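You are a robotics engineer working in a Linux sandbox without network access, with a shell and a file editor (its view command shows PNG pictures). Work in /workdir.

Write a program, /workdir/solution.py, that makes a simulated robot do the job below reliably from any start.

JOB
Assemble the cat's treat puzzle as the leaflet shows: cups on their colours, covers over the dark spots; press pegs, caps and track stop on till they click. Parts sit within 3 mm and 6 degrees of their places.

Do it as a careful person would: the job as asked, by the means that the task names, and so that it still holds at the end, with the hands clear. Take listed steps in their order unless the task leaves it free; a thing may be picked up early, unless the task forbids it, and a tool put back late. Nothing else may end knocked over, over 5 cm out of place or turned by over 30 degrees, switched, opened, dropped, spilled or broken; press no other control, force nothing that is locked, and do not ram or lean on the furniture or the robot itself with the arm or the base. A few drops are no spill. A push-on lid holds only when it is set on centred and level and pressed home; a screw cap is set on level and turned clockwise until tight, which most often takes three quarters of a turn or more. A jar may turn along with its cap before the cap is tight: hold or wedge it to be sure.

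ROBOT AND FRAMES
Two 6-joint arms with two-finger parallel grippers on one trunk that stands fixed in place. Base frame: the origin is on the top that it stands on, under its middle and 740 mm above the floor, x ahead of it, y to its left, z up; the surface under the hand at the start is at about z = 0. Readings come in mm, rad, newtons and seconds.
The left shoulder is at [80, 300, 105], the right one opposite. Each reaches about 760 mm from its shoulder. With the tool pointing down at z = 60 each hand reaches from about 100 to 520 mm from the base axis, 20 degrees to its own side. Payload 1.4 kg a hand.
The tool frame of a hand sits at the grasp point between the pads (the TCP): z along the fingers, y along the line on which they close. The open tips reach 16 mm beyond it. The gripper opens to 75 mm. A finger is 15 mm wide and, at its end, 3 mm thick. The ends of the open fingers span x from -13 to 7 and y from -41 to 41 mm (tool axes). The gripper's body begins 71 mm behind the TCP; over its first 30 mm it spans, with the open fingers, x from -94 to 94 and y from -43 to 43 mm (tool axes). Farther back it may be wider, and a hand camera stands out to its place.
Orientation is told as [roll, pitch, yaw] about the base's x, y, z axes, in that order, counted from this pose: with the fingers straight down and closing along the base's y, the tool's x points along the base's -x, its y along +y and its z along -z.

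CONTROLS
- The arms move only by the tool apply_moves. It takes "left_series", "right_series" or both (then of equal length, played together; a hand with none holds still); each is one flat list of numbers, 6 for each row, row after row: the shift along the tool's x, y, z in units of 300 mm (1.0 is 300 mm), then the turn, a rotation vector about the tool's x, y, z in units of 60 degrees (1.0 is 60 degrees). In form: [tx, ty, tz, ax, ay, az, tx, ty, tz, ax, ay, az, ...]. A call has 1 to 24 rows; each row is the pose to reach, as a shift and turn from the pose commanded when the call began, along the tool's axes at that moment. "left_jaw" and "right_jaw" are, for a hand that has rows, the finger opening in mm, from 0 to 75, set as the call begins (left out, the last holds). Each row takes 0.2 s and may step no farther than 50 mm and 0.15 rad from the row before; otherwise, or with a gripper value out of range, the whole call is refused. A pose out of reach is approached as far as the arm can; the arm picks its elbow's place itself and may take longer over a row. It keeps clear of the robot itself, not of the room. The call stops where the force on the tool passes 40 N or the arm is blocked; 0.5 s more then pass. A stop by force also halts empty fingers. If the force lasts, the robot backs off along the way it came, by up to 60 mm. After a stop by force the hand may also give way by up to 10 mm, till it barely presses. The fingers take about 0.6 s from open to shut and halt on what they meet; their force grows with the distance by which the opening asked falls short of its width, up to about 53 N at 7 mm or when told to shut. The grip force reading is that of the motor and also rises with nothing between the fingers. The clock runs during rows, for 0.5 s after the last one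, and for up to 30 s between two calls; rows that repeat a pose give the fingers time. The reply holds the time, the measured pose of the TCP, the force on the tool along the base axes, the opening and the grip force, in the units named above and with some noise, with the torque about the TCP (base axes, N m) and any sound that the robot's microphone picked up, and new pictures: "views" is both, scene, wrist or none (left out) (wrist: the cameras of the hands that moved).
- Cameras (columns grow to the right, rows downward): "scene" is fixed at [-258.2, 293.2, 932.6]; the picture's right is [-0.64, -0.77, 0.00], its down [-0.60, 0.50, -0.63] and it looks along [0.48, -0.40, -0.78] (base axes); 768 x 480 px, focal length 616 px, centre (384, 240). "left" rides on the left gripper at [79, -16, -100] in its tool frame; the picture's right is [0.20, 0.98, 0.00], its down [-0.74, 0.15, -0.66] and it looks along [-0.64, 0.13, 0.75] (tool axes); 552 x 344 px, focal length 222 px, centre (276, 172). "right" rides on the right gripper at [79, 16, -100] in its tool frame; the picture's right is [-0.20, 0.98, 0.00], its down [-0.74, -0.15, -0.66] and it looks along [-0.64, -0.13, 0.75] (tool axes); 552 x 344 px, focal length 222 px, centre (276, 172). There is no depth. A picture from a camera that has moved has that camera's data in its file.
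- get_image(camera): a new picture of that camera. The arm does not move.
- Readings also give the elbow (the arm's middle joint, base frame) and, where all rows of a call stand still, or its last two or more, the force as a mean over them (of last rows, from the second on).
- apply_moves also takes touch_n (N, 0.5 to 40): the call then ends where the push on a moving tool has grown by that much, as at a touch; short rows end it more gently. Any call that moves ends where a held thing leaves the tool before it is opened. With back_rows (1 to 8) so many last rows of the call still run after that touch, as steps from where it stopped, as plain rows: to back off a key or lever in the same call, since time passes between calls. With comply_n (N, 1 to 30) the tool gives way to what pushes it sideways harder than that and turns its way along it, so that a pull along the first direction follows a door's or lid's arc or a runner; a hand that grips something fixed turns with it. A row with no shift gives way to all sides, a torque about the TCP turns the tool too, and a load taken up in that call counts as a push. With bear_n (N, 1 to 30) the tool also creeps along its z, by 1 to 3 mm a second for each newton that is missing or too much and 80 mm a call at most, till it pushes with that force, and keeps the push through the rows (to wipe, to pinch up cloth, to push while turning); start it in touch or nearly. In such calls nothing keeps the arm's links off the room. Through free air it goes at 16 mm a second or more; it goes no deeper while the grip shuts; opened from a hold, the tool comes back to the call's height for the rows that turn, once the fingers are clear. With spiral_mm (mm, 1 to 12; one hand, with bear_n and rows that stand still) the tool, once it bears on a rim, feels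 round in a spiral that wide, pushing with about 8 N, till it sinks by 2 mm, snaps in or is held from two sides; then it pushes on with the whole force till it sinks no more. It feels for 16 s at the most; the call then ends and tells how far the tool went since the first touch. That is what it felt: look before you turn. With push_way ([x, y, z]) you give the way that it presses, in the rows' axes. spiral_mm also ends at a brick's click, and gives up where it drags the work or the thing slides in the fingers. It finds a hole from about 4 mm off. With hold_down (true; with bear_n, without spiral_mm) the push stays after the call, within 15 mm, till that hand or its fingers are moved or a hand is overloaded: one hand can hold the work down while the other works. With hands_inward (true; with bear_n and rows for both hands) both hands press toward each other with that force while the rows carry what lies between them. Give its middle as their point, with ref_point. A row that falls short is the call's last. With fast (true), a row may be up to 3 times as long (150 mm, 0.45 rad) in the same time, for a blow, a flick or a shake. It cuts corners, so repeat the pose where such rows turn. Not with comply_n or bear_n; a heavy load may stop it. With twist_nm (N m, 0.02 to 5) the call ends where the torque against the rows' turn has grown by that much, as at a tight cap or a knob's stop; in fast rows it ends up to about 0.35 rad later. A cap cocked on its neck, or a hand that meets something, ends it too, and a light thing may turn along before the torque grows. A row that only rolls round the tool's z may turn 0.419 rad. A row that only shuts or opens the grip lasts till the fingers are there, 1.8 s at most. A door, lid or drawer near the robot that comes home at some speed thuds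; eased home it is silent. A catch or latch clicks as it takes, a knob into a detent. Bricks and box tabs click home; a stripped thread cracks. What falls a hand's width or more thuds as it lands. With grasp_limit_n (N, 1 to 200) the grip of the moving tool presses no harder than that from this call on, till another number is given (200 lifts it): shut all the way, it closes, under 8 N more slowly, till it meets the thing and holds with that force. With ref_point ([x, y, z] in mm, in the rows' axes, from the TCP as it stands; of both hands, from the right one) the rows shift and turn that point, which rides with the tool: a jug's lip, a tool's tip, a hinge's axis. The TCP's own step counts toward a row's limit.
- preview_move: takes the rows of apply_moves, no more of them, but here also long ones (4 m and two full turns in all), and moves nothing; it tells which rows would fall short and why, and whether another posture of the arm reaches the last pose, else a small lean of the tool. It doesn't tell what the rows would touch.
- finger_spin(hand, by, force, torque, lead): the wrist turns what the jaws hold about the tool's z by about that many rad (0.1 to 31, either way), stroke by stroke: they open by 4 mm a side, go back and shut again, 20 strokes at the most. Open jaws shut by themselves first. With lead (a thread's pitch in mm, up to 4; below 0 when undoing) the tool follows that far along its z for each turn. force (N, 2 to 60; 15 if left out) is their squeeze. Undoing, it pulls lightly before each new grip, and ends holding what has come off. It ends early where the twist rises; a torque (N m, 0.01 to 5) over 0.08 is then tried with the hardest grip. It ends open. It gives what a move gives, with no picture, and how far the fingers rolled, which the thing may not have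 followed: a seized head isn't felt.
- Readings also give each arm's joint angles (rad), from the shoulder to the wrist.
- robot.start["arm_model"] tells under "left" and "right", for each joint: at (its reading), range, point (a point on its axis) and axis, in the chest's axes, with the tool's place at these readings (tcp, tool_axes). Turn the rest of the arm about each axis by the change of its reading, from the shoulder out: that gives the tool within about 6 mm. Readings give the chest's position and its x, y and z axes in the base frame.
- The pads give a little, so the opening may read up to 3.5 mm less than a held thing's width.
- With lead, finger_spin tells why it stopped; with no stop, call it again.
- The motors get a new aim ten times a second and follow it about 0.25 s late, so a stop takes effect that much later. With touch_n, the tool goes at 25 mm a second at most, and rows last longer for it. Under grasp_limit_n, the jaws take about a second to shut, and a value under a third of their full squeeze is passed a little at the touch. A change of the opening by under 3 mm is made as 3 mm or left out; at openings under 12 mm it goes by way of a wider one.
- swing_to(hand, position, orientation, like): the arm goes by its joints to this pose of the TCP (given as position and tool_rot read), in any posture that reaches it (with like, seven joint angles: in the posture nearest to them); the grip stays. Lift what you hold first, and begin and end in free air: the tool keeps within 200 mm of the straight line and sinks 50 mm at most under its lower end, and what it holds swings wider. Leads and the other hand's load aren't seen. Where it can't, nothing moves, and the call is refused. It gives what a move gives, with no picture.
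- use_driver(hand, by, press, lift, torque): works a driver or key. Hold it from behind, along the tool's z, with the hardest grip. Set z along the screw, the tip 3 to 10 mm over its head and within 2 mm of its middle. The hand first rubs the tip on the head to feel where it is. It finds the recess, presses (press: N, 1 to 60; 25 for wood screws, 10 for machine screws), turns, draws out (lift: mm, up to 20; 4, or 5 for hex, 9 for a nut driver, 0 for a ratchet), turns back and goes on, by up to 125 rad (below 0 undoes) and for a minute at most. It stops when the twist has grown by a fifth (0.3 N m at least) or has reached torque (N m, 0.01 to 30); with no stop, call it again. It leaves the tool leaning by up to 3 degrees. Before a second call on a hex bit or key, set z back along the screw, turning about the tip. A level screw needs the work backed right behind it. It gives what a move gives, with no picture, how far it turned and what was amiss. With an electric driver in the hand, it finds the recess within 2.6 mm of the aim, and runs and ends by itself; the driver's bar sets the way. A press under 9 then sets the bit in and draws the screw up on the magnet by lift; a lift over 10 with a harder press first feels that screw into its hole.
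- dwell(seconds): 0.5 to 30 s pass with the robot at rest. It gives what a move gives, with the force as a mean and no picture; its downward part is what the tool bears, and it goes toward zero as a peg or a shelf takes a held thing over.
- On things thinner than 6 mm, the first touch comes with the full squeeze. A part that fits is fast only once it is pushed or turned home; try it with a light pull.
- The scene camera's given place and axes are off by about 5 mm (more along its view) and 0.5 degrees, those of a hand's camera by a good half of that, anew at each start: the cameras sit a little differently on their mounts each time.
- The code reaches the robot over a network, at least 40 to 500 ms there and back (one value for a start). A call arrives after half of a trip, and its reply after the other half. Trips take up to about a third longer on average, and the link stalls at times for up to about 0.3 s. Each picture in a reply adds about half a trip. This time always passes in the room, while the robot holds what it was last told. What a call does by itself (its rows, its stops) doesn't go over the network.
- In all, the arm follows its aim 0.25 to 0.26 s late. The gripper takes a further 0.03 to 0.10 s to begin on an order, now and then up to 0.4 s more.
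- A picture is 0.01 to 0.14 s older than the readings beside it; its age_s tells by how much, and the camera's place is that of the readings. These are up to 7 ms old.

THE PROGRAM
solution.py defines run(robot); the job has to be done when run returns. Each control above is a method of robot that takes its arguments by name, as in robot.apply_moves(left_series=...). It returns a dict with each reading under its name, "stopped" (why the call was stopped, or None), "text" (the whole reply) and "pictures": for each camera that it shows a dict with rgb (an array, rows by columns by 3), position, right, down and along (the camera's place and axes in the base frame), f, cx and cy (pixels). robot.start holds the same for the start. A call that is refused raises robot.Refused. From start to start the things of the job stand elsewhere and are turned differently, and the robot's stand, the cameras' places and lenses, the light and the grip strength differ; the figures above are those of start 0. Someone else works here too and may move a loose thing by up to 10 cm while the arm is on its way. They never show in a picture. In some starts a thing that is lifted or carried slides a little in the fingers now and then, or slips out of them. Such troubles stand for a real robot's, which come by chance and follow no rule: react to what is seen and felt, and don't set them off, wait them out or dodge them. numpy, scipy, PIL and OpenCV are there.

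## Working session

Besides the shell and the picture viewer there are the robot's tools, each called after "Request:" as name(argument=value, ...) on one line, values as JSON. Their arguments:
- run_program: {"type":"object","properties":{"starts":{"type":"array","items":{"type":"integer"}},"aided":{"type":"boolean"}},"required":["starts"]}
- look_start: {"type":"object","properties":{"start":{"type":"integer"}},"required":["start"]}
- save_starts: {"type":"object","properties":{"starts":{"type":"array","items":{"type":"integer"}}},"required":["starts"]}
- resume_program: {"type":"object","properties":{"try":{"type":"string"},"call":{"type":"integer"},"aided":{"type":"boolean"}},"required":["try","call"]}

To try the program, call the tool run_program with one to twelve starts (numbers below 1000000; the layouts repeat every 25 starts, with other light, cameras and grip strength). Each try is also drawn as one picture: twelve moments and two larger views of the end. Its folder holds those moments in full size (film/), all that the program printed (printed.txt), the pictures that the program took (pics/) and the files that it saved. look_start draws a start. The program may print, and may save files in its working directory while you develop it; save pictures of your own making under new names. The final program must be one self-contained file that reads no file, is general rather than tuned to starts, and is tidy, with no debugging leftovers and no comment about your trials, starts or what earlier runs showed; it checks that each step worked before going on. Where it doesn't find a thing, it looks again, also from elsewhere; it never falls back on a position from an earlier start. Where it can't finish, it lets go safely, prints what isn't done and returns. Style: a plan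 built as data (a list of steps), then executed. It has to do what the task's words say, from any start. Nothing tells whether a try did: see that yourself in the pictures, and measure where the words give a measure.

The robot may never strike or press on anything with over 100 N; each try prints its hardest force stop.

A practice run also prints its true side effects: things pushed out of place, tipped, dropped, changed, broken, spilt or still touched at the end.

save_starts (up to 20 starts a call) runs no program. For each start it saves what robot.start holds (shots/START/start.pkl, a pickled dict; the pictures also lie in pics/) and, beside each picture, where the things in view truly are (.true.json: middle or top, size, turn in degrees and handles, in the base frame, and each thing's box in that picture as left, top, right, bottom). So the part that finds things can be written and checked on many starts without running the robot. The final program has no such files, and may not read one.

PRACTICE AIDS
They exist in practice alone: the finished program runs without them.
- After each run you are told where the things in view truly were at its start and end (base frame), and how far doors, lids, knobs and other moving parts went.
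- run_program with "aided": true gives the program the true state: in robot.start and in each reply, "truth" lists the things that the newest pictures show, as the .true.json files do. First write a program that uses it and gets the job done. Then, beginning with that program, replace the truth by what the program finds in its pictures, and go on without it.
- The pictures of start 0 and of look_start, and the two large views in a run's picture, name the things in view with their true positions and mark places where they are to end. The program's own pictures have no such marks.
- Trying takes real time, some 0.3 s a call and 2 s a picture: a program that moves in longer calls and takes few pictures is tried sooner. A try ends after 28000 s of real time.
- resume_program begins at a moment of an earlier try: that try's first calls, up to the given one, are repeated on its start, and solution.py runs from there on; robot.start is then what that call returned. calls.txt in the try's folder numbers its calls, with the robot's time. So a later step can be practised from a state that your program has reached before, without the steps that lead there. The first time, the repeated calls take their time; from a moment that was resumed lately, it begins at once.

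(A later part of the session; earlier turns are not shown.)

```bash
cd /workdir; cat src/arm.py
```

```text
from models import *

# ---------------------------------------------------------------- where the hands really are, and moving them
HANDS = ("left", "right")
PLAY = np.array([3.3, 0.6, 0.3, 0.5, 0.6, 1.5]) / 1000  # half the backlash of each joint
STICTION = np.array([4.5, 9.0, 8.5, 6.0, 7.0, 7.5]) / 1000  # how far each joint trails its command
STIFFNESS = np.array([80.0, 80.0, 80.0, 40.0, 10.0, 10.0]) * 1000  # N mm per rad


def read_pose(reply, hand):
    return pose(reply[hand + "_position"], Rotation.from_euler("xyz", reply[hand + "_tool_rot"]).as_matrix() @ DOWN)


def gravity(hand, q):
    """The moment of the arm's weight about each joint, in rough units."""
    shoulder, elbow, knuckle, t = arm_frames(hand, np.asarray(q)[..., None, :] + np.r_[np.zeros((1, 6)), np.eye(6) * 1e-4])
    heights = (0.75 * shoulder + 1.25 * elbow + knuckle)[..., 2] + t[..., 2, :] @ (0.4 * np.r_[-TCP_FROM_WRIST, 1] + (-32, 0, -80, 0.8))
    return (heights[..., :1] - heights[..., 1:]) * 100


def droop_under(load):
    """How far the commands must lead the readings to bear a load."""
    return load * (0, 0, 0.0035, 0, -0.015, 0) + (0, 0, -0.02, 0, 0, 0)


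def jacobian(hand, q, point):
    """How a point that rides with the tool shifts, and the tool turns, for each joint (base axes)."""
    t = forward(hand, q + np.r_[np.zeros((1, 6)), np.eye(6) * 1e-5])
    places = t[:, :3] @ np.r_[point, 1]
    return np.c_[places[1:] - places[0], Rotation.from_matrix(t[1:, :3, :3] @ t[0, :3, :3].T).as_rotvec()].T * 1e5


class Gauge:
    """A Kalman filter for what the readings leave out, learnt from pictures of the board and of the fingers.

    For each hand: joint offsets, sag, backlash, a remainder that fades as the arm moves, the camera's mount and the arm's footing.
    Last come the board's x, y and yaw."""

    LOCAL = 0.0014

    def __init__(self, start):
        self.mounts = {hand: inv(read_pose(start, hand)) @ Picture(start["pictures"][hand]).place for hand in HANDS}
        means = [np.r_[0, 2, -11, 0, 0, 0, 0, 0.55, 2.5, 7.5, -2.5, 0, PLAY * 1000, np.zeros(15), 4.5 * side, -12, 0] / 1000 for side in (1, -1)]
        spread = np.r_[0.015, 0.008, 0.014, [0.04] * 3, 1e-6, 0.0003, 0.0005, 0.003, 0.003, 1e-6, 0.0004 + PLAY / 5, [self.LOCAL] * 6,
                       [3.0] * 3, [0.006] * 3, 20, 20, 10, 0.005, 0.004, 1e-6]
        self.x, self.cov = np.r_[means[0], means[1], 0, 0, 0], np.diag(np.r_[spread, spread, 10, 10, 0.04] ** 2)
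        for hand, base in ARM_BASE.items():
            places = block((200, 300, 400), base[1] * np.array([0, 0.5, 1, 1.5]), (40,))
            q = joints_for(hand, pose(places, DOWN))

            def middle(x):
                tools = [self.tool(hand, read + self.error(hand, gravity(hand, read), 0, x), x) for read in q]
                return pose(np.mean(tools, 0)[..., :3, 3])

            self.learn_place(middle, np.eye(3), places.mean(0), 2.5)

    def terms(self, hand, x=None):
        x = self.x if x is None else x
        return [x[..., k:k + 6] for k in 36 * HANDS.index(hand) + 6 * np.arange(6)]

    def error(self, hand, load, slack, x=None):
        offset, sag, play, local, _, _ = self.terms(hand, x)
        return offset + sag * load - play * slack + local

    def mount(self, hand, x=None):
        return self.mounts[hand] @ twist(self.terms(hand, x)[4])

    def footing(self, hand, x=None):
        base = np.r_[ARM_BASE[hand], 0]
        return pose(base) @ twist(self.terms(hand, x)[5]) @ pose(-base)

    def frames(self, hand, q):
        """The true shoulder, elbow and wrist points and the true tool pose at the true joint angles q."""
        footing, (*points, tool) = self.footing(hand), arm_frames(hand, q)
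        return [carry(footing, p) for p in points] + [footing @ tool]

    def tool(self, hand, q, x=None):
        return self.footing(hand, x) @ forward(hand, q)

    def joints(self, hand, tool):
        return joints_for(hand, inv(self.footing(hand)) @ tool)

    def margin(self, hand, q):
        """How far the nearest joint is from its end, truly or by its reading."""
        return np.minimum(joint_margin(q), joint_margin(q - self.terms(hand)[0]))

    def in_range(self, hand, q, margin):
        """The nearest posture that keeps this margin."""
        offset = self.terms(hand)[0]
        return np.clip(q, JOINT_LOW + np.maximum(offset, 0) + margin, JOINT_HIGH + np.minimum(offset, 0) - margin)

    def board(self, x=None):
        x = self.x if x is None else x
        return pose(x[..., -3:] * (1, 1, 0) + (0, 0, BOARD_TOP), rot(2, x[..., -1]))

    def set_board(self, x, y, yaw):
        self.x[-3:] = x, y, yaw
        self.cov[-3:], self.cov[:, -3:] = 0, 0
        self.cov[-3:, -3:] = np.diag([10.0, 10.0, 0.04]) ** 2

    def loosen_board(self, by):
        self.cov[-3:, -3:] += np.diag([by, by, by / 150]) ** 2

    def moved(self, hand, turned):
        """Let the local remainder fade after the joints have turned by that much."""
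        keep = np.exp(-(turned + 0.3 * turned.max() + 0.004) / 0.5)
        k = 36 * HANDS.index(hand) + 18 + np.arange(6)
        self.x[k] *= keep
        self.cov[k] *= keep[:, None]
        self.cov[:, k] *= keep
        self.cov[k, k] += self.LOCAL ** 2 * (1 - keep ** 2)

    def expect(self, model, x=None):
        """The pose that a model of the state gives, and its slope."""
        x = self.x if x is None else x
        t = model(x)
        near = inv(t) @ model(x + np.eye(len(x)) * 1e-5)
        return t, np.c_[near[:, :3, 3], Rotation.from_matrix(near[:, :3, :3]).as_rotvec()].T * 1e5

    def learn(self, model, guess, spread, fit):
        """Take in an outline fit that began at `guess` with the covariance `spread`."""
        told = np.linalg.inv(fit.cov) - np.linalg.inv(spread)
        pull = np.linalg.solve(spread, untwist(inv(guess) @ fit.t))
        prior, x = np.linalg.inv(self.cov), self.x
        for _ in range(3 if np.linalg.norm(fit.t[:3, 3] - guess[:3, 3]) > 2 else 1):
            t, slope = self.expect(model, x)
            info = prior + slope.T @ told @ slope
            x = x + np.linalg.solve(info, slope.T @ (pull - told @ untwist(inv(fit.t) @ t)) - prior @ (x - self.x))
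        cov = np.linalg.inv(info)
        self.x, self.cov = x, (cov + cov.T) / 2

    def learn_place(self, model, axes, values, noise):
        """Take in where the point that the model gives lies along these axes."""
        t, slope = self.expect(model)
        h = axes @ t[:3, :3] @ slope[:3]
        gain = self.cov @ h.T @ np.linalg.inv(h @ self.cov @ h.T + np.eye(len(h)) * noise ** 2)
        self.x, self.cov = self.x + gain @ (values - axes @ t[:3, 3]), self.cov - gain @ h @ self.cov


class Stance:
    """An arm's readings at one moment, and its true poses then, as the gauge's state x tells them."""

    def __init__(self, gauge, hand, read, slack):
        self.gauge, self.hand, self.read, self.slack, self.load = gauge, hand, read, slack, gravity(hand, read)

    def joints(self, x=None):
        return self.read + self.gauge.error(self.hand, self.load, self.slack, x)

    def tool(self, x=None):
        return self.gauge.tool(self.hand, self.joints(x), x)

    def camera(self, x=None):
        return self.tool(x) @ self.gauge.mount(self.hand, x)


class Arm:
    """One arm, moved along paths of true joint angles; makes up for sag, friction and backlash."""

    def __init__(self, robot, hand, gauge):
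        self.robot, self.hand, self.gauge = robot, hand, gauge
        self.read = joints_for(hand, read_pose(robot.start, hand))
        self.slack = np.zeros(6)
        self.aim = self.read + self.droop(self.read)
        self.lag = np.c_[np.zeros(6), STICTION]
        self.lag_cov = np.tile(np.diag([0.004, 0.002]) ** 2, (6, 1, 1))
        self.opening = self.jaw = robot.start[hand + "_opening"]
        self.reply, self.halted, self.synced = robot.start, False, False
        self.wrist_trail, self.clicks = np.array([0.004, 0.006]), 0

    def droop(self, q):
        return droop_under(gravity(self.hand, q))

    @property
    def q(self):
        return self.stance().joints()

    @property
    def tool(self):
        return self.stance().tool()

    def stance(self):
        return Stance(self.gauge, self.hand, self.read.copy(), self.slack.copy())

    def centred(self):
        """The commands that leave every joint where it is, furthest from slipping either way."""
        return self.read + self.droop(self.read) + self.lag[:, 0]

    def sync(self):
        """Rows count from the last commanded pose, which is unknown at first and after a stop: command one outright."""
        aim = np.clip(self.centred(), JOINT_LOW + 0.008, JOINT_HIGH - 0.008)
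        t = forward(self.hand, aim)
        try:
            reply = self.robot.swing_to(hand=self.hand, position=t[:3, 3].tolist(), like=self.reply[self.hand + "_joint angles"],
                                        orientation=Rotation.from_matrix(t[:3, :3] @ DOWN).as_euler("xyz").tolist())
        except self.robot.Refused:
            return
        self.take(reply, [aim], False)
        self.synced = not reply["stopped"]

    def commands(self, path):
        """Joint commands that drag the joints along a path of true angles."""
        load = gravity(self.hand, path)
        centre, band = self.lag.T
        slack, at, trail = self.slack, self.q, self.aim - self.read - self.droop(self.read) - centre
        out = []
        for q, droop, weight in zip(path, self.droop(path), load):
            go = np.abs(q - at) > 0.0005
            slack, trail = np.where(go, np.sign(q - at), slack), np.where(go, np.sign(q - at) * band, trail)
            at = np.where(go, q, at)
            out.append(at - self.gauge.error(self.hand, weight, slack) + droop + centre + trail)
        return np.array(out)

    def send(self, aims, jaw=None, look=False, free=True, **options):
        """Play joint commands as rows, in as many calls as that takes; a stop ends it."""
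        aims = self.short_steps(np.clip(aims, JOINT_LOW + 0.008, JOINT_HIGH - 0.008))
        self.jaw = self.jaw if jaw is None else float(np.clip(jaw, 0, 75))
        for first in range(0, len(aims), 24):
            batch = aims[first:first + 24]
            rows = [untwist(t) / np.repeat([300, np.pi / 3], 3) for t in inv(forward(self.hand, self.aim)) @ forward(self.hand, batch)]
            asked = {self.hand + "_series": np.ravel(rows).tolist(), **options}
            if jaw is not None and first == 0:
                asked[self.hand + "_jaw"] = self.jaw
            if look and first + 24 >= len(aims):
                asked["views"] = "wrist"
            reply = self.robot.apply_moves(**asked)
            self.halted = bool(reply["stopped"]) or "out of reach" in reply["text"]
            self.take(reply, batch, free and not self.halted)
            if self.halted:
                self.aim, self.synced = self.centred(), False
                break

    def short_steps(self, aims):
        """The same commands with rows put in between where a step would be too long."""
        out = [self.aim]
        for aim in aims:
            step = untwist(inv(forward(self.hand, out[-1])) @ forward(self.hand, aim))
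            count = int(max(np.linalg.norm(step[:3]) / 48, np.linalg.norm(step[3:]) / 0.144)) + 1
            out += list(np.linspace(out[-1], aim, count + 1)[1:])
        return np.array(out[1:])

    def take(self, reply, aims, free):
        """Follow the backlash through the rows, and learn how the joints trail their commands."""
        read = joints_for(self.hand, read_pose(reply, self.hand))
        self.clicks += "snap" in reply["text"] or "click" in reply["text"]
        centre, band = self.lag.T
        at, heading, turned = self.read, np.zeros(6), np.zeros(6)
        pulled = aims - self.droop(aims) - centre if free else []
        for k, aim in enumerate(list(pulled) + [read]):
            now = np.clip(at, aim - band, aim + band) if k < len(pulled) else read
            if k < len(pulled):
                heading = np.where(np.abs(now - at) > 0.0003, np.sign(now - at), heading)
            if k != len(pulled) - 1:
                self.slack = np.clip(self.slack + (now - at) / PLAY, -1, 1)
                turned, at = turned + np.abs(now - at), now
        self.gauge.moved(self.hand, turned)
        self.lag_cov[:, 0, 0] += 0.0003 ** 2 + np.minimum(turned.max(), 0.5) * 0.002 ** 2
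        trail = aims[-1] - read - self.droop(read)
        for j in np.flatnonzero(heading * self.synced):
            h = np.array([1, heading[j]])
            gain = self.lag_cov[j] @ h / (h @ self.lag_cov[j] @ h + (STICTION[j] / 3) ** 2)
            self.lag[j] += gain * np.clip(trail[j] - h @ self.lag[j], -0.02, 0.02)
            self.lag_cov[j] -= np.outer(gain, h @ self.lag_cov[j]) - np.diag([0, 0.0002 ** 2])
        self.lag[:, 1] = np.clip(self.lag[:, 1], STICTION / 3, STICTION * 2)
        self.aim, self.read, self.reply, self.opening = aims[-1], read, reply, reply[self.hand + "_opening"]

    def paced(self, path, speed):
        """Rows along a dense path: `speed` mm a row at the most, easing in and out."""
        path = np.r_[[self.q], path]
        t = forward(self.hand, path)
        turns = Rotation.from_matrix(np.swapaxes(t[:-1, :3, :3], 1, 2) @ t[1:, :3, :3]).magnitude()
        steps = np.maximum(np.linalg.norm(np.diff(t[:, :3, 3], axis=0), axis=1), np.maximum(turns, np.abs(np.diff(path, axis=0)).max(1) * 0.6) * 320)
        along = np.r_[0, np.cumsum(steps + 1e-9)]
        count = int(along[-1] / speed + 1.6)
        pace = np.minimum(np.minimum(np.arange(count) + 1, 2 * (count - np.arange(count)) - 1), 3.0 if count > 2 else 1.5)
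        pace[-1] = min(pace[-1], 1)
        marks = np.cumsum(pace) / pace.sum() * along[-1]
        return np.stack([np.interp(marks, along, column) for column in path.T], -1)

    def follow(self, path, speed=42, rest=0, **options):
        aims = self.commands(self.paced(path, speed))
        self.send(np.r_[aims, np.tile(aims[-1], (rest, 1))], **options)

    def line(self, target, start=None):
        """True joint angles along the straight way to a tool pose."""
        start = self.tool if start is None else start
        turn = Rotation.from_matrix(start[:3, :3].T @ target[:3, :3]).as_rotvec()
        share = np.linspace(0, 1, int(np.linalg.norm(target[:3, 3] - start[:3, 3]) / 8 + np.linalg.norm(turn) * 20) + 2)[1:, None]
        return self.gauge.joints(self.hand, pose(start[:3, 3] + share * (target - start)[:3, 3], start[:3, :3] @ Rotation.from_rotvec(share * turn).as_matrix()))

    def stay(self, rows=1, **options):
        self.send(np.tile(self.centred(), (rows, 1)), free=False, **options)

    def miss(self, target, point):
        """How far a point that rides with the tool is from its place at the target pose, and the turn that is missing."""
        now = self.tool
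        return np.r_[carry(target, point) - carry(now, point), Rotation.from_matrix(target[:3, :3] @ now[:3, :3].T).as_rotvec()]

    def nudge(self, target, point, rows=2, **options):
        """One short move that takes the point to its place at the target pose; the wrist rests if it can."""
        q, miss = self.q, self.miss(target, point)
        slope = jacobian(self.hand, q, point)
        step = np.linalg.solve(slope, miss)
        step[3:] *= np.abs(step[3:]) > 0.007
        step[:3] = np.linalg.solve(slope[:3, :3], miss[:3] - slope[:3, 3:] @ step[3:])
        self.send(self.commands(q + step * np.minimum(np.arange(1, rows + 1) / max(rows - 1, 1), 1)[:, None]), **options)

    def settle(self, target, point, within=0.4, tries=4, **options):
        """Nudge the point until it is there; gives the distance that is left."""
        for _ in range(tries):
            miss = self.miss(target, point)
            if np.linalg.norm(miss[:3]) < within and np.linalg.norm(miss[3:]) < 0.015:
                break
            self.nudge(target, point, **options)
            if self.halted:
                break
        return np.linalg.norm(self.miss(target, point)[:3])

    def trim(self, point, place, within=0.4, tries=5):
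        """With two wrist joints alone, shift a point of the tool till a dip would take it through `place`."""
        for _ in range(tries):
            slope, miss = jacobian(self.hand, self.q, point)[:3], place - carry(self.tool, point)
            step = np.linalg.solve(np.c_[slope[:, 3:5], slope @ self.downward(point)], miss)[:2]
            off = np.abs(step) * np.linalg.norm(slope[:, 3:5], axis=0) > within
            if not off.any():
                break
            back, on = self.centred(), self.centred()
            back[3:5] += off * (step - 0.011 - self.lag[3:5, 1])
            on[3:5] += off * (step + self.wrist_trail)
            wanted = self.read[3:5] + step
            self.send([back, back, on], free=False)
            self.wrist_trail += 0.3 * off * np.clip(wanted - self.read[3:5], -0.006, 0.006)

    def downward(self, point):
        """The turns of the joints that lower a point of the tool by 1 mm: of the shoulder alone, if its lever is long."""
        slope = jacobian(self.hand, self.q, point)
        return np.eye(6)[1] / -slope[2, 1] if slope[2, 1] < -230 else np.linalg.solve(slope, -np.eye(6)[2]) * (0, 1, 1, 1, 0, 0)

    def dip(self, point, by):
        """Lower a point of the tool with as few joints as may be; a negative amount raises it."""
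        turn = self.downward(point) * by
        moving = np.abs(turn) > 0.002
        self.send(self.centred() + np.sign(turn) * moving * self.lag[:, 1] + turn * np.array([[0.25], [0.65], [1]]), free=False)

    def give(self, point):
        """How far the commands must lead the joints for each newton that a point of the tool presses down with."""
        return -jacobian(self.hand, self.q, point)[2] / STIFFNESS

    def stir(self, point, reach, push=0):
        """Circle a point of the tool with the wrist, out to `reach` mm, under the load that it bears; then bear down, and ease off."""
        lever = np.linalg.norm(jacobian(self.hand, self.q, point)[:3, 3:5], axis=0)
        radii = np.r_[np.linspace(1.5, reach, 15), [2.0] * (6 if push else 0)][:, None]
        angles = np.arange(len(radii)) * 1.2
        aims = np.tile(self.aim, (len(radii) + 2, 1))
        aims[:-2, 3:5] += np.c_[np.cos(angles), np.sin(angles)] * (radii / lever + self.lag[3:5, 1])
        aims[15:-2] += self.give(point) * push * np.minimum(np.arange(1, len(radii) - 14) / 3, 1)[:, None]
        self.send(aims, free=False)
```

```bash
cd /workdir; cat src/world.py src/room.py src/models.py
```

```text
from find import *

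# ---------------------------------------------------------------- what is known of the table
PARKED = np.array([0.0, -0.35, 1.25, 1.2, 0.0, 0.0])
KINDS = {  # where the fingers hold it, its width there, its length, the squeeze (N), and how many turns look alike
    "slider": ((0, 0, 22.5), 18, 32, 200, 2), "stop": ((0, 0, 30), 20, 42, 200, 24), "cover": ((44, 0, 17), 13.6, 26, 200, 1),
    "cap": ((0, 0, 8), 22, 18, 200, 24), "peg": ((0, 0, 21), 17.3, 37, 200, 24), "cup": ((0, 0, 33), 44, 44, 30, 24)}
TIPPED = {  # the other ways in which it can lie: its tilt, and its turn about its own axis before that, in degrees
    "slider": [(113, 90), (124, 0), (90, 0), (180, 0)], "stop": [(90, 0), (180, 0)], "cover": [(120, 90), (120, -90), (161, 180)],
    "cap": [(90, 0), (180, 0)], "peg": [(94, 0), (180, 0)], "cup": [(90, 0), (180, 0)]}


class Part:
    """A part: its pose `t` in the base frame, or in the board's frame once it is mounted."""

    def __init__(self, kind, colour, t=None):
        self.kind, self.colour, self.t = kind, colour, t
        self.shapes = part_shapes(kind, colour)
        self.points = np.concatenate([s.points for s in self.shapes])
        self.centre = (self.points.min(0) + self.points.max(0)) / 2
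        self.edges = [Shape(self.points, None)] if kind == "cap" else [Shape(s.points, None) for s in self.shapes]
        self.marks = [CUP_MOUTH] * (kind == "cup")
        self.edges += self.marks
        grip, self.width, self.length, self.squeeze, self.symmetry = KINDS[kind]
        self.grip, self.round = np.array(grip, float), self.symmetry == 24
        self.mounted = self.lost = self.fallen = False
        self.goal, self.failures, self.misses, self.views = None, 0, 0, []

    def middle(self):
        return carry(self.t, self.centre)

    def resting(self, place, yaw, tilt, level=0.0, spin=0.0):
        """Its pose on a level surface with the grip point over `place`, tipped by `tilt` toward `yaw`."""
        tipped = rot(1, tilt) @ rot(2, spin)
        axes, height = rot(2, yaw) @ tipped, level - ((self.points - self.grip) @ tipped[2]).min()
        place = np.asarray(place, float)[..., :2]
        return pose(np.concatenate([place, np.full(place.shape[:-1] + (1,), height)], -1) - axes @ self.grip, axes)

    def rests(self, fallen, level):
        """The poses in which it may lie on a surface. Pegs and the stop may always be on their side."""
        ways = [(0, 0)] + TIPPED[self.kind][:None if fallen else self.kind in ("peg", "stop")]
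        return [self.resting((0, 0), k * np.pi / 12, deg(tilt), level, deg(spin))
                for tilt, spin in ways for k in range(24 if tilt % 180 else 24 // self.symmetry)]


def in_own_axes(t, shift, turn, pivot=None):
    """A covariance in the pose's own axes, from standard deviations along the outer axes and about them (through a pivot)."""
    axes = np.kron(np.eye(2), t[:3, :3])
    if pivot is not None:
        axes[3:, :3] = np.cross(np.eye(3), t[:3, 3] - pivot) @ t[:3, :3]
    return axes.T @ np.diag(np.r_[np.broadcast_to(shift, 3), np.broadcast_to(turn, 3)] ** 2) @ axes


class World:
    def __init__(self, robot):
        self.robot = robot
        self.gauge = Gauge(robot.start)
        self.arms = {hand: Arm(robot, hand, self.gauge) for hand in HANDS}
        self.parts = []
        self.leaflet = []
        self.blocked = []

    def loose(self, colour=None):
        return [part for part in self.parts if not part.mounted and colour in (None, part.colour)]

    def leaflet_bodies(self):
        """The leaning leaflet as steps, with a margin."""
        return [carry(t, block((z * 0.53 - 22, 200), (-222, 222), (z + 10,))) for z in range(0, 270, 10) for t in self.leaflet]

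    def levels_at(self, place):
        """The heights of the surfaces that a part with its middle at this place may lie on."""
        u, v, _ = carry(inv(self.gauge.board()), place)
        outside, from_well = max(abs(u) - 180, abs(v) - 100), min(np.hypot(u - x, v - y) for x, y in WELLS.values())
        return [level for level, may in ((0.0, outside > 0), (BOARD_TOP, outside < 6), (WELL_FLOOR, from_well < 18)) if may]

    def mask_before(self, part, middle, picture):
        """Mask in a picture the mounted parts that stand before a part with its middle there (base frame)."""
        eye = inv(picture.stance.camera()) @ self.gauge.board()
        far = np.linalg.norm(picture.stance.camera()[:3, 3] - middle)
        bodies = [carry(eye @ p.t, s.points) for p in self.parts if p.mounted and p is not part for s in p.shapes]
        picture.blind = picture.blind | picture.cover([b for b in bodies if np.linalg.norm(b.mean(0)) < far - 10])

    def in_place(self, part, t, picture):
        """The edges of a part at the pose t on the board, above the board's top; what stands before it is masked in the picture."""
        self.mask_before(part, carry(self.gauge.board() @ t, part.centre), picture)
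        eye, masks = inv(picture.stance.camera()) @ self.gauge.board(), []
        edges = [Shape(np.maximum(s.points, (-99, -99, -t[2, 3])), s.colour, solid=s.solid) for s in part.edges]
        if part.kind == "stop":
            masks.append(carry(eye, lathe([(12.5, 0)], STOP_HOLE)))
        if part.kind == "slider" and t[2, 3] < 4:
            masks += [carry(eye, rail) for rail in RAILS]
            edges = [Shape(edges[1].points * (1, 1, 0) + (0, 0, 12), None, solid=False), edges[2],
                     Shape(block((-22, 22), (-11.5, 11.5), (0, 12)), None, solid=False, weight=0.5)]
        picture.blind = picture.blind | picture.cover(masks)
        return edges

    def gripper_mask(self, picture, hand, opening):
        tool = inv(self.gauge.mount(hand))
        return cv2.dilate(picture.cover([carry(tool, s.points) for s in gripper_shapes(opening)]), np.ones((5, 5), np.uint8))

    def picture(self, arm, held=()):
        """The hand's newest picture, with the gripper and what it holds masked out."""
        if arm.hand not in arm.reply["pictures"]:
            arm.stay(look=True)
        picture = Picture(arm.reply["pictures"][arm.hand])
        picture.stance = arm.stance()
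        tool = inv(self.gauge.mount(arm.hand))
        picture.blind = self.gripper_mask(picture, arm.hand, arm.opening)
        picture.hidden = cv2.dilate(picture.blind | picture.cover([carry(tool, points) for points in held]), np.ones((7, 7), np.uint8))
        return picture

    def sight_fingers(self, arm, picture):
        """Learn where the camera sits from where it sees the fingers."""
        def model(x):
            return inv(self.gauge.mount(arm.hand, x))

        guess, slope = self.gauge.expect(model)
        spread = slope @ self.gauge.cov @ slope.T
        fit = fit_outline(picture, gripper_shapes(arm.opening), guess, spread, (10, 6, 4, 2.5, 2), hidden=0 * picture.hidden, noise=2.5)
        if fit.share > 0.55:
            self.gauge.learn(model, guess, spread, fit)
        return fit

    def fit_board(self, picture, reach=0):
        """Fit the board's outline in a hand's picture; with a reach (pixels), it may lie that far off."""
        def model(x):
            return inv(picture.stance.camera(x)) @ self.gauge.board(x)

        shapes = BOARD + [Shape(carry(p.t, s.points), p.colour, weight=0) for p in self.parts if p.mounted for s in p.shapes]
        guess, slope = self.gauge.expect(model)
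        spread = slope @ self.gauge.cov @ slope.T
        if reach == np.inf:
            camera = picture.stance.camera()
            _, x, y, yaw = match_board(picture, camera, self.gauge.x[-1] + deg(np.arange(-12, 13, 3)))
            fit = fit_outline(picture, shapes, guess, spread, (12, 9, 6, 4, 2.5, 2), inv(camera) @ pose((x, y, BOARD_TOP), rot(2, yaw)))
        elif reach:
            start = slide_onto_edges(picture, shapes, guess, reach, turns=deg([-4, -2, 0, 2, 4]))
            fit = fit_outline(picture, shapes, guess, spread, (9, 6, 4, 2.5, 2), start)
        else:
            fit = fit_outline(picture, shapes, guess, spread)
        marks = fit.borne_out[fit.owners < len(BOARD) - len(RAILS) - 1]
        trusted = fit.agree >= 60 and (fit.share > 0.45 or marks.sum() > 30 + 0.45 * len(marks)) or fit.agree >= 30 and fit.share > 0.8
        if not trusted:  # in a glare the colours fail, but the edges hold
            fit = fit_outline(picture, [Shape(s.points, None, None, s.solid, s.weight) for s in shapes], guess, spread, (4, 2.5, 2), fit.t)
        fit.lesson, fit.trusted = (model, guess, spread), trusted or fit.agree >= 120 and fit.share > 0.7
        return fit

    def sight_board(self, picture, reach=0):
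        fit = self.fit_board(picture, reach)
        if fit.trusted:
            self.gauge.learn(*fit.lesson, fit)
        return fit

    def sight_part(self, picture, shapes, t, doubt, reach=0):
        """Fit a part's shapes near the pose t (base frame); `doubt` is that pose's covariance."""
        def model(x):
            return inv(picture.stance.camera(x)) @ t

        guess, slope = self.gauge.expect(model)
        spread = slope @ self.gauge.cov @ slope.T + doubt
        start = slide_onto_edges(picture, shapes, guess, reach, picture.blind) if reach else guess
        fit = fit_outline(picture, shapes, guess, spread, (5, 3, 2, 2), start, picture.blind)
        fit.pose = picture.stance.camera() @ fit.t
        return fit

    def sight_lying(self, picture, shapes, t, shift, reach=0):
        """Fit a part that lies flat, about `shift` from the pose t."""
        return self.sight_part(picture, shapes, t, in_own_axes(t, (shift, shift, 0.25), (0.003, 0.003, 0.2)), reach)

    def sight_propped(self, picture, part, shapes, t):
        """Fits of a part that may be raised or tilted from the pose t."""
        middle = carry(t, part.centre)
        for turn in (np.eye(3), *rot(0, (-0.4, 0.4)), *rot(1, (-0.4, 0.4))):
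            start = pose(middle, turn) @ pose(-middle) @ t
            yield self.sight_part(picture, shapes, start, in_own_axes(start, 6, 0.2, middle), 6)

    def bear_out(self, part, fit, pictures):
        """Refine a fit in several pictures in turn; its share is then the mean over them."""
        shares = []
        for picture in pictures * 2:
            fit = self.sight_part(picture, part.edges, fit.pose, fit.cov * 4, 3)
            shares.append(fit.share * (picture.coloured(part.edges, fit.t, part.colour) > 0.25))
        fit.share = np.mean(shares[len(pictures):])
        return fit
from spot import *
from scipy.ndimage import minimum_filter1d, uniform_filter1d

# ---------------------------------------------------------------- keeping clear of things
RISE = 40.0  # from how high the hand comes down on its work
SPREAD = np.array([2.0, 8.0, 22.0, 42.0, 60.0])  # how far the height map is widened for each size of ball


def above(tools, by):
    """Tool poses drawn back upward, square to the line on which the fingers close."""
    across = tools[..., :3, 1]
    return shifted(tools, by * unit((0, 0, 1) - across * across[..., 2:]))


def strides(turns):
    """The lengths of joint moves, in steps small enough to check a way by."""
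    return (np.abs(turns) * (1, 1, 1, 0.6, 0.5, 0.3)).max(-1) / 0.025


def from_segment(points, a, b):
    along = b - a
    share = np.clip(((points - a) * along).sum(-1) / ((along * along).sum(-1) + 1e-9), 0, 1)
    return np.linalg.norm(points - a - share[..., None] * along, axis=-1)


class Hull:
    """A hand and what it holds as balls in the tool's frame: x, y, z and radius.

    The `fine` ones fit closely and have a size class too; by the `coarse` ones the robot keeps clear of itself."""

    def __init__(self, hand, opening, held=()):
        side, half = -1 if hand == "left" else 1, opening / 2
        corners = [p[k] for p in held for k in np.unique((p @ np.r_[np.eye(3), block(*[(-1, 1)] * 3), -np.eye(3)].T).argmax(0))]
        fine = [(*corner, 0, 1) for corner in corners]
        for z, near, far, outer in [(16, 4.5, -4.5, 2.7), (10, 5.4, -9.7, 3.7), (4, 5.6, -14.7, 4.8), (-8, 4.7, -25.8, 7.2),
                                    (-19, 4.8, -37, 11.4), (-31, 4.9, -50, 16), (-46, 4.5, -70, 23), (-61, 3.9, -92, 26)]:
            for x in np.linspace(near, far, 2 + int((near - far) / 17)):
                fine += [(x, y * (half + outer), z, 0 if z > 0 else 2 - 0.14 * (z + 8), 0 if z > 0 else 1) for y in (-1, 1)]
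        fine += [(x, y, -82, 23, 2) for x in (-78, -44, -12) for y in (-36, 0, 36)]
        fine += [(84, 19 * side, -111, 21, 2), (40, 10 * side, -112, 12, 2), (-44, 0, -128, 34, 3), (-44, 0, -166, 38, 3)]
        rods = [((-6, -40, -76), (-6, 40, -76), 11), ((-43, 0, -90), (-47, 0, -170), 36), ((2, 0, -106), (93, 21 * side, -108), 16)]
        for a, b, radius in [((4, 2, 7), (-39, 10, -21), 9), ((1, 7, -27), (-38, 10, -41), 15), ((2, 19, -58), (-87, 21, -64), 14)]:
            rods += [(*(np.add((a, b), (0, half, 0)) * (1, y, 1)), radius) for y in (-1, 1)]
        coarse = [(*point, radius) for a, b, radius in rods for point in np.linspace(a, b, 5)] + [(*corner, 0) for corner in corners]
        self.hand, self.fine, self.coarse, self.laden = hand, np.array(fine), np.array(coarse), len(held) > 0

    def own_gap(self, q):
        """The gap to the arm's own foot, shoulder and upper arm at the joint angles q (n, 6)."""
        turret = pose((*ARM_BASE[self.hand], 0), rot(2, q[:, 0]))
        upper = turret @ pose((20, 0, 105), rot(1, q[:, 1]))
        tool, gaps = forward(self.hand, q), []
        for frame, a, b, radius in [(pose((*ARM_BASE[self.hand], 0)), (1, -70, 43), (1, 70, 43), 34),
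                                    (turret, (-12, 0, 81), (3, 0, 104), 53), (upper, (-10, 0, 0), (-50, 0, 260), 48)]:
            points = carry(inv(frame) @ tool, self.coarse[:, :3])
            gaps.append((from_segment(points, np.array(a), np.array(b)) - self.coarse[:, 3]).min(1) - radius)
        return np.min(gaps, 0)


class Room:
    """A height map of the table with all that stands on it, but for the parts left out. With more caution, narrow gaps cost more."""

    CELL, LOW, SIZE = 2.0, np.array([-300.0, -1100.0]), (560, 1100)

    def __init__(self, world, without=(), floor=0, caution=1):
        self.gauge, self.caution = world.gauge, caution
        board = world.gauge.board()
        bodies = [carry(board, s.points) for s in BOARD] + world.leaflet_bodies()
        bodies += [lathe([(55, 0), (55, 20)]), lathe([(40, 0), (40, 100)])] + [lathe([(25, 0), (25, 44)], place[:2]) for place in world.blocked]
        for hand, (x, y) in ARM_BASE.items():
            bodies += [carry(self.gauge.footing(hand), block((x - 37, x + 37), (y - half, y + half), (0, top))) for half, top in ((101, 14), (45, 56))]
        for part in world.parts:
            if part not in without and not part.lost:
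                bodies += [carry(board @ part.t if part.mounted else part.t, s.points) for s in part.shapes]
        heights = np.full(self.SIZE, 255, np.uint8)
        self.paint(heights, block((-260, 745), (min(board[1, 3] - 740, -420), max(board[1, 3] + 740, 420)), (floor,)))
        for points in sorted(bodies, key=lambda p: p[:, 2].max()):
            if points[:, 2].max() > floor:
                self.paint(heights, points)
        for well in WELLS.values():
            hole = np.zeros_like(heights)
            self.paint(hole, carry(board, lathe([(24, 0)], well)))
            heights[(hole > 0) & (heights == BOARD_TOP)] = WELL_FLOOR
        discs = [cv2.getStructuringElement(cv2.MORPH_ELLIPSE, (int(2 * r / self.CELL) + 1,) * 2) for r in SPREAD]
        self.maps = np.array([cv2.dilate(heights, disc) for disc in discs]).astype(np.int16)
        self.maps[self.maps == 255] = 2000

    def paint(self, heights, points):
        corners = cv2.convexHull(np.round((points[:, :2] - self.LOW)[:, ::-1] / self.CELL).astype(np.int32))
        cv2.fillConvexPoly(heights, corners, int(np.clip(np.round(points[:, 2].max()), 0, 255)))

    def height(self, points, size):
        cells = np.clip(np.round((points[..., :2] - self.LOW) / self.CELL).astype(int), 0, np.array(self.SIZE) - 1)
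        return self.maps[size, cells[..., 0], cells[..., 1]]

    def clearance(self, hull, q):
        """For postures q (n, 6): the height above things straight below, the same for things nearby, and the gap to the robot."""
        hand, balls = hull.hand, hull.fine
        shoulder, elbow, knuckle, tool = self.gauge.frames(hand, q)
        base = carry(self.gauge.footing(hand), (*ARM_BASE[hand], 105))
        wrist = tool[:, :3, 3] - tool[:, :3, :3] @ TCP_FROM_WRIST
        inward = np.cross(np.cross((0, 0, 1), unit(shoulder - base)), unit(wrist - knuckle))
        links = np.stack([wrist - 58 * inward, knuckle, 0.7 * knuckle + 0.3 * elbow, 0.35 * knuckle + 0.65 * elbow, elbow], 1)
        points = np.concatenate([carry(tool, balls[:, :3]), links], 1).astype(np.float32)
        radii, sizes = np.r_[balls[:, 3], [40] * 5], np.r_[balls[:, 4], [3] * 5].astype(int)
        bottoms = points[..., 2] - radii
        near = self.height(points, sizes + 1)
        *joints, other = self.gauge.frames(HANDS[1 - HANDS.index(hand)], PARKED)
        joints.append(other[:3, 3])
        rods = [(np.array([28.0, 0, 0]), np.array([-112.0, 0, 400]), 28)] + [(a, b, 75) for a, b in zip(joints, joints[1:])]
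        gap = np.full(len(q), 60.0)
        for a, b, radius in rods:
            close = from_segment(points[:, -7:], a, b).min(1) < radius + 260
            gap[close] = np.minimum(gap[close], (from_segment(points[close], a, b) - radii).min(1) - radius)
        close = from_segment(tool[:, :3, 3], shoulder, elbow) < 270
        load = gravity(hand, q[close])
        commanded = q[close] - self.gauge.error(hand, load, 0) + droop_under(load)
        gap[close] = np.min([gap[close], hull.own_gap(commanded), hull.own_gap(q[close]) + 7], 0)
        return (bottoms - self.height(points, sizes)).min(1), np.where((near > 3) | (sizes > 0), bottoms - near, 99).min(1), gap

    def posture_costs(self, hull, tools):
        """The cost of working at each tool pose and coming down onto it from above; infinite where that can't be done."""
        low, high = self.gauge.joints(hull.hand, tools), self.gauge.joints(hull.hand, above(tools, RISE))
        margin = np.minimum(self.gauge.margin(hull.hand, low), self.gauge.margin(hull.hand, high))
        costs = np.full(len(tools), np.inf)
        can = np.flatnonzero((margin > 0.035) & (np.abs(high - low).max(-1, initial=0, where=margin[:, None] > 0) < 0.7))
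        below, nearby, gap = self.clearance(hull, low[can])
        can, nearby, gap = [values[(below > -0.5) & (gap > 2.5)] for values in (can, nearby, gap)]
        for q, doubtful in ((high, 45), ((low + high) / 2, 12)):
            close = gap < doubtful
            gap[close] = np.minimum(gap[close], self.clearance(hull, q[can[close]])[2])
        cost = 3 * ramp(margin[can], 0.18, 0.035) + 3 * ramp(nearby, 6, -10) + self.caution * (7 * ramp(gap, 24, 5) + 6 * ramp(gap, 7, 2.5))
        costs[can] = np.where(gap > 2.5, cost, np.inf)
        return costs

    def way_cost(self, hull, path):
        """The cost of a joint path, infinite if it is not clear, and how much lower (mm) each of its postures could be."""
        below, nearby, gap = self.clearance(hull, path)
        lowest = (self.gauge.tool(hull.hand, path)[:, 2] @ np.c_[hull.fine[:, :3], np.ones(len(hull.fine))].T - hull.fine[:, 3]).min(1)
        costs = 8 * ramp(nearby, 16, -5) + 12 * ramp(below, 16, 0) + 4 * ramp(gap, 25, 5) + 2 * ramp(lowest, 62, 45) + 5 * hull.laden * ramp(lowest, 65, 200)
        steps = strides(np.diff(path, axis=0))
        clear = below.min() > min(1, below[0] - 1) and gap.min() > min(4, gap[0] - 1, max(gap[-1] - 1, 0)) and steps.max() < 3
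        return (1 + costs[1:]) @ (steps + 0.1) if clear else np.inf, np.minimum(np.minimum(below, nearby) - 17, lowest - 60)

    def route(self, hull, start, goal, detour=0):
        """A clear joint path from start to goal, short but for a detour, and low if a part is carried; None if there is none."""
        hand = hull.hand

        def raised(q, by):
            up = joints_for(hand, shifted(forward(hand, q), np.multiply.outer(by, (0, 0, 1))))
            return np.where(np.isfinite(up).all(-1, keepdims=True), self.gauge.in_range(hand, up, 0.04), q - np.multiply.outer(by, np.eye(6)[1] / 600))

        ways = [[raised(start, a), raised(goal, b)] for a, b in ((0, 0), (25, 25), (50, 10), (10, 50), (55, 55), (90, 90), (140, 140), (200, 200))]
        for lean, elbow in ((0.1, 1.4), (-0.2, 1.3), (0.5, 0.9)):
            high = [np.array([q[0], lean, elbow, 1.3, 0, q[5]]) for q in (start, goal)]
            ways += [[raised(start, by), *vias, raised(goal, by)] for by in (10, 70) for vias in (high, [np.mean(high, 0)])]
        best = (np.inf, None)
        for way in ways[3 * detour % len(ways):]:
            stops = [start, *way, goal]
            path = np.concatenate([[start]] + [np.linspace(a, b, 2 + int(strides(b - a)))[1:] for a, b in zip(stops, stops[1:])])
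            if strides(np.diff(path, axis=0)).sum() < best[0]:
                cost, spare = self.way_cost(hull, path)
                options = [best, (cost, path)]
                if hull.laden and not detour:
                    ends = 7.0 * np.minimum(np.arange(len(path)), np.arange(len(path))[::-1])
                    spare = uniform_filter1d(minimum_filter1d(np.maximum(spare, -90), 7), 7)
                    low = np.r_[[start], raised(path, -np.clip(spare, -ends, ends))[1:-1], [goal]]
                    options.append((self.way_cost(hull, low)[0], low))
                best = min(options, key=lambda option: option[0])
        return best[1]
from see import *

# ---------------------------------------------------------------- the puzzle and the gripper, in mm
BOARD_TOP, WELL_FLOOR = 30.0, 16.0
WELLS = {"red": (-146, 64), "yellow": (-86, 64), "green": (-26, 64), "blue": (34, 64)}
POSTS = [(-150, 0), (-50, 0)]
TRACK = -64.0
TRACK_MOUTH = 18.1  # where a slider's middle is when it meets the rails
STOP_HOLE = (10.5, TRACK)
PINS = [(122, 32)] + [(122 + 42 * np.cos(a), 32 + 42 * np.sin(a)) for a in deg(30 + 60 * np.arange(6))]
RAILS = [block((-166.2, -3.9), (TRACK + side * inner, TRACK + side * 28.2), heights)
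         for side in (-1, 1) for inner, heights in ((13, (7.3, 10.3)), (22, (0, 7.3)))]
PROFILES = {"cup": [(21.5, 0), (22, 0.5), (22, 43.5), (21.5, 44)], "stop": [(9.3, 0), (10, 0.7), (10, 41.3), (9.3, 42)],
            "peg": [(9, 0), (8.95, 11), (8.45, 22), (7.3, 33.5), (6.45, 36), (5.3, 37)]}
CUP_MOUTH = Shape(lathe([(18.8, 44)]), "hollow", solid=False)


def oval(centre, half):
    return lathe([(1, 0)], sides=20) * (*half, 1) + (*centre, 0)


def board_shapes():
    """The bare board. Its frame has z = 0 on the top face and x along the track toward the open end."""
    marks = [(lathe([(27.9, 0)], place, 48), colour) for colour, place in WELLS.items()]
    marks += [(lathe([(11.8, 0)], (u + 44, v)), "brown") for u, v in POSTS]
    marks += [(lathe([(10.9, 0)], (u, TRACK)), "brown") for u in (-143, -83, -23)]
    marks += [(lathe([(11.1, 0)], STOP_HOLE), "brown"), (oval((145.2, -74.7), (9.2, 8.4)), "brown")]
    marks += [(oval(toe, (3.8, 5.0)), "brown") for toe in [(150.3, -56.9), (139.9, -56.9), (158.3, -65), (132, -65)]]
    white = [lathe(profile, post, 16) for post in POSTS for profile in ([(6.4, 0), (6.4, 7.7)], [(3.9, 7.7), (3.9, 15.5), (2.9, 16.5)])]
    white += [lathe([(3.9, 0), (3.9, 6.8), (2.9, 7.8)], pin, 16) for pin in PINS]
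    white += RAILS + [block((-178, -166.2), (TRACK - 28.2, TRACK + 28.2), (0, 9.4))]
    return ([Shape(block((-180, 180), (-100, 100), (-BOARD_TOP, 0)), "wood", solid=False, weight=0.4)]
            + [Shape(points, colour, "wood", solid=False) for points, colour in marks] + [Shape(points, "white", "wood") for points in white])


def part_shapes(kind, colour):
    """The convex pieces of a part; its origin is the middle of its underside (of a cover: under its hole)."""
    if kind == "cap":
        return [Shape(lathe([(11, 14), (6, 17.9)]), colour), Shape(lathe([(11, 0), (11, 14)]), None, solid=False, weight=0.5)]
    if kind == "slider":
        flange = np.r_[block((-22, 22), (-17, 17), (0, 5.5)), block((-19, 19), (-20, 20), (0, 5.5))]
        bodies = [flange, block((-22, 22), (-11.5, 11.5), (5.5, 12)), lathe([(9, 12), (9, 31), (8, 32)])]
    elif kind == "cover":
        bodies = [lathe([(15, 0), (15, 8)]), block((0, 44), (-9, 9), (0, 7.4)), lathe([(17, 0), (17, 7.2)], (44, 0)),
                  lathe([(6.8, 7.2), (6.8, 25), (5.8, 26)], (44, 0))]
    else:
        bodies = [lathe(PROFILES[kind])]
    return [Shape(points, colour) for points in bodies]


FINGER = np.array([  # z, x on the camera's side, x on the far side, outer y, inner y on the camera's side, inner y on the far side
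    (17.9, 3.6, -2.8, 2.3, 0, 0), (14.9, 5.2, -5.6, 2.8, 0, 0), (3.9, 5.6, -14.7, 4.8, 0, -0.2), (-8.1, 4.7, -25.8, 7.2, -0.8, 0.4),
    (-28.1, 4.9, -46.2, 14.8, 1.1, 2.2), (-53.1, 4.3, -79.9, 26.4, 4, 1.9), (-61.1, 3.9, -92, 26, 5, 2.3)])


def gripper_shapes(opening):
    """Both fingers and the gripper's body, in the tool's frame."""
    shapes = [Shape(block((8, -94), (-55, 55), (-62, -110)), "black", weight=0)]
    for side in (-1, 1):
        rings = np.array([[(near, outer, z), (near, near_in, z), (far, 0.8 * outer, z), (far, far_in, z)]
                          for z, near, far, outer, near_in, far_in in FINGER])
        rings = (rings + (0, opening / 2, 0)) * (1, side, 1)
        shapes += [Shape(rings[a:b].reshape(-1, 3), "black") for a, b in ((0, 3), (2, 4), (3, 5), (4, 7))]
    return shapes
```

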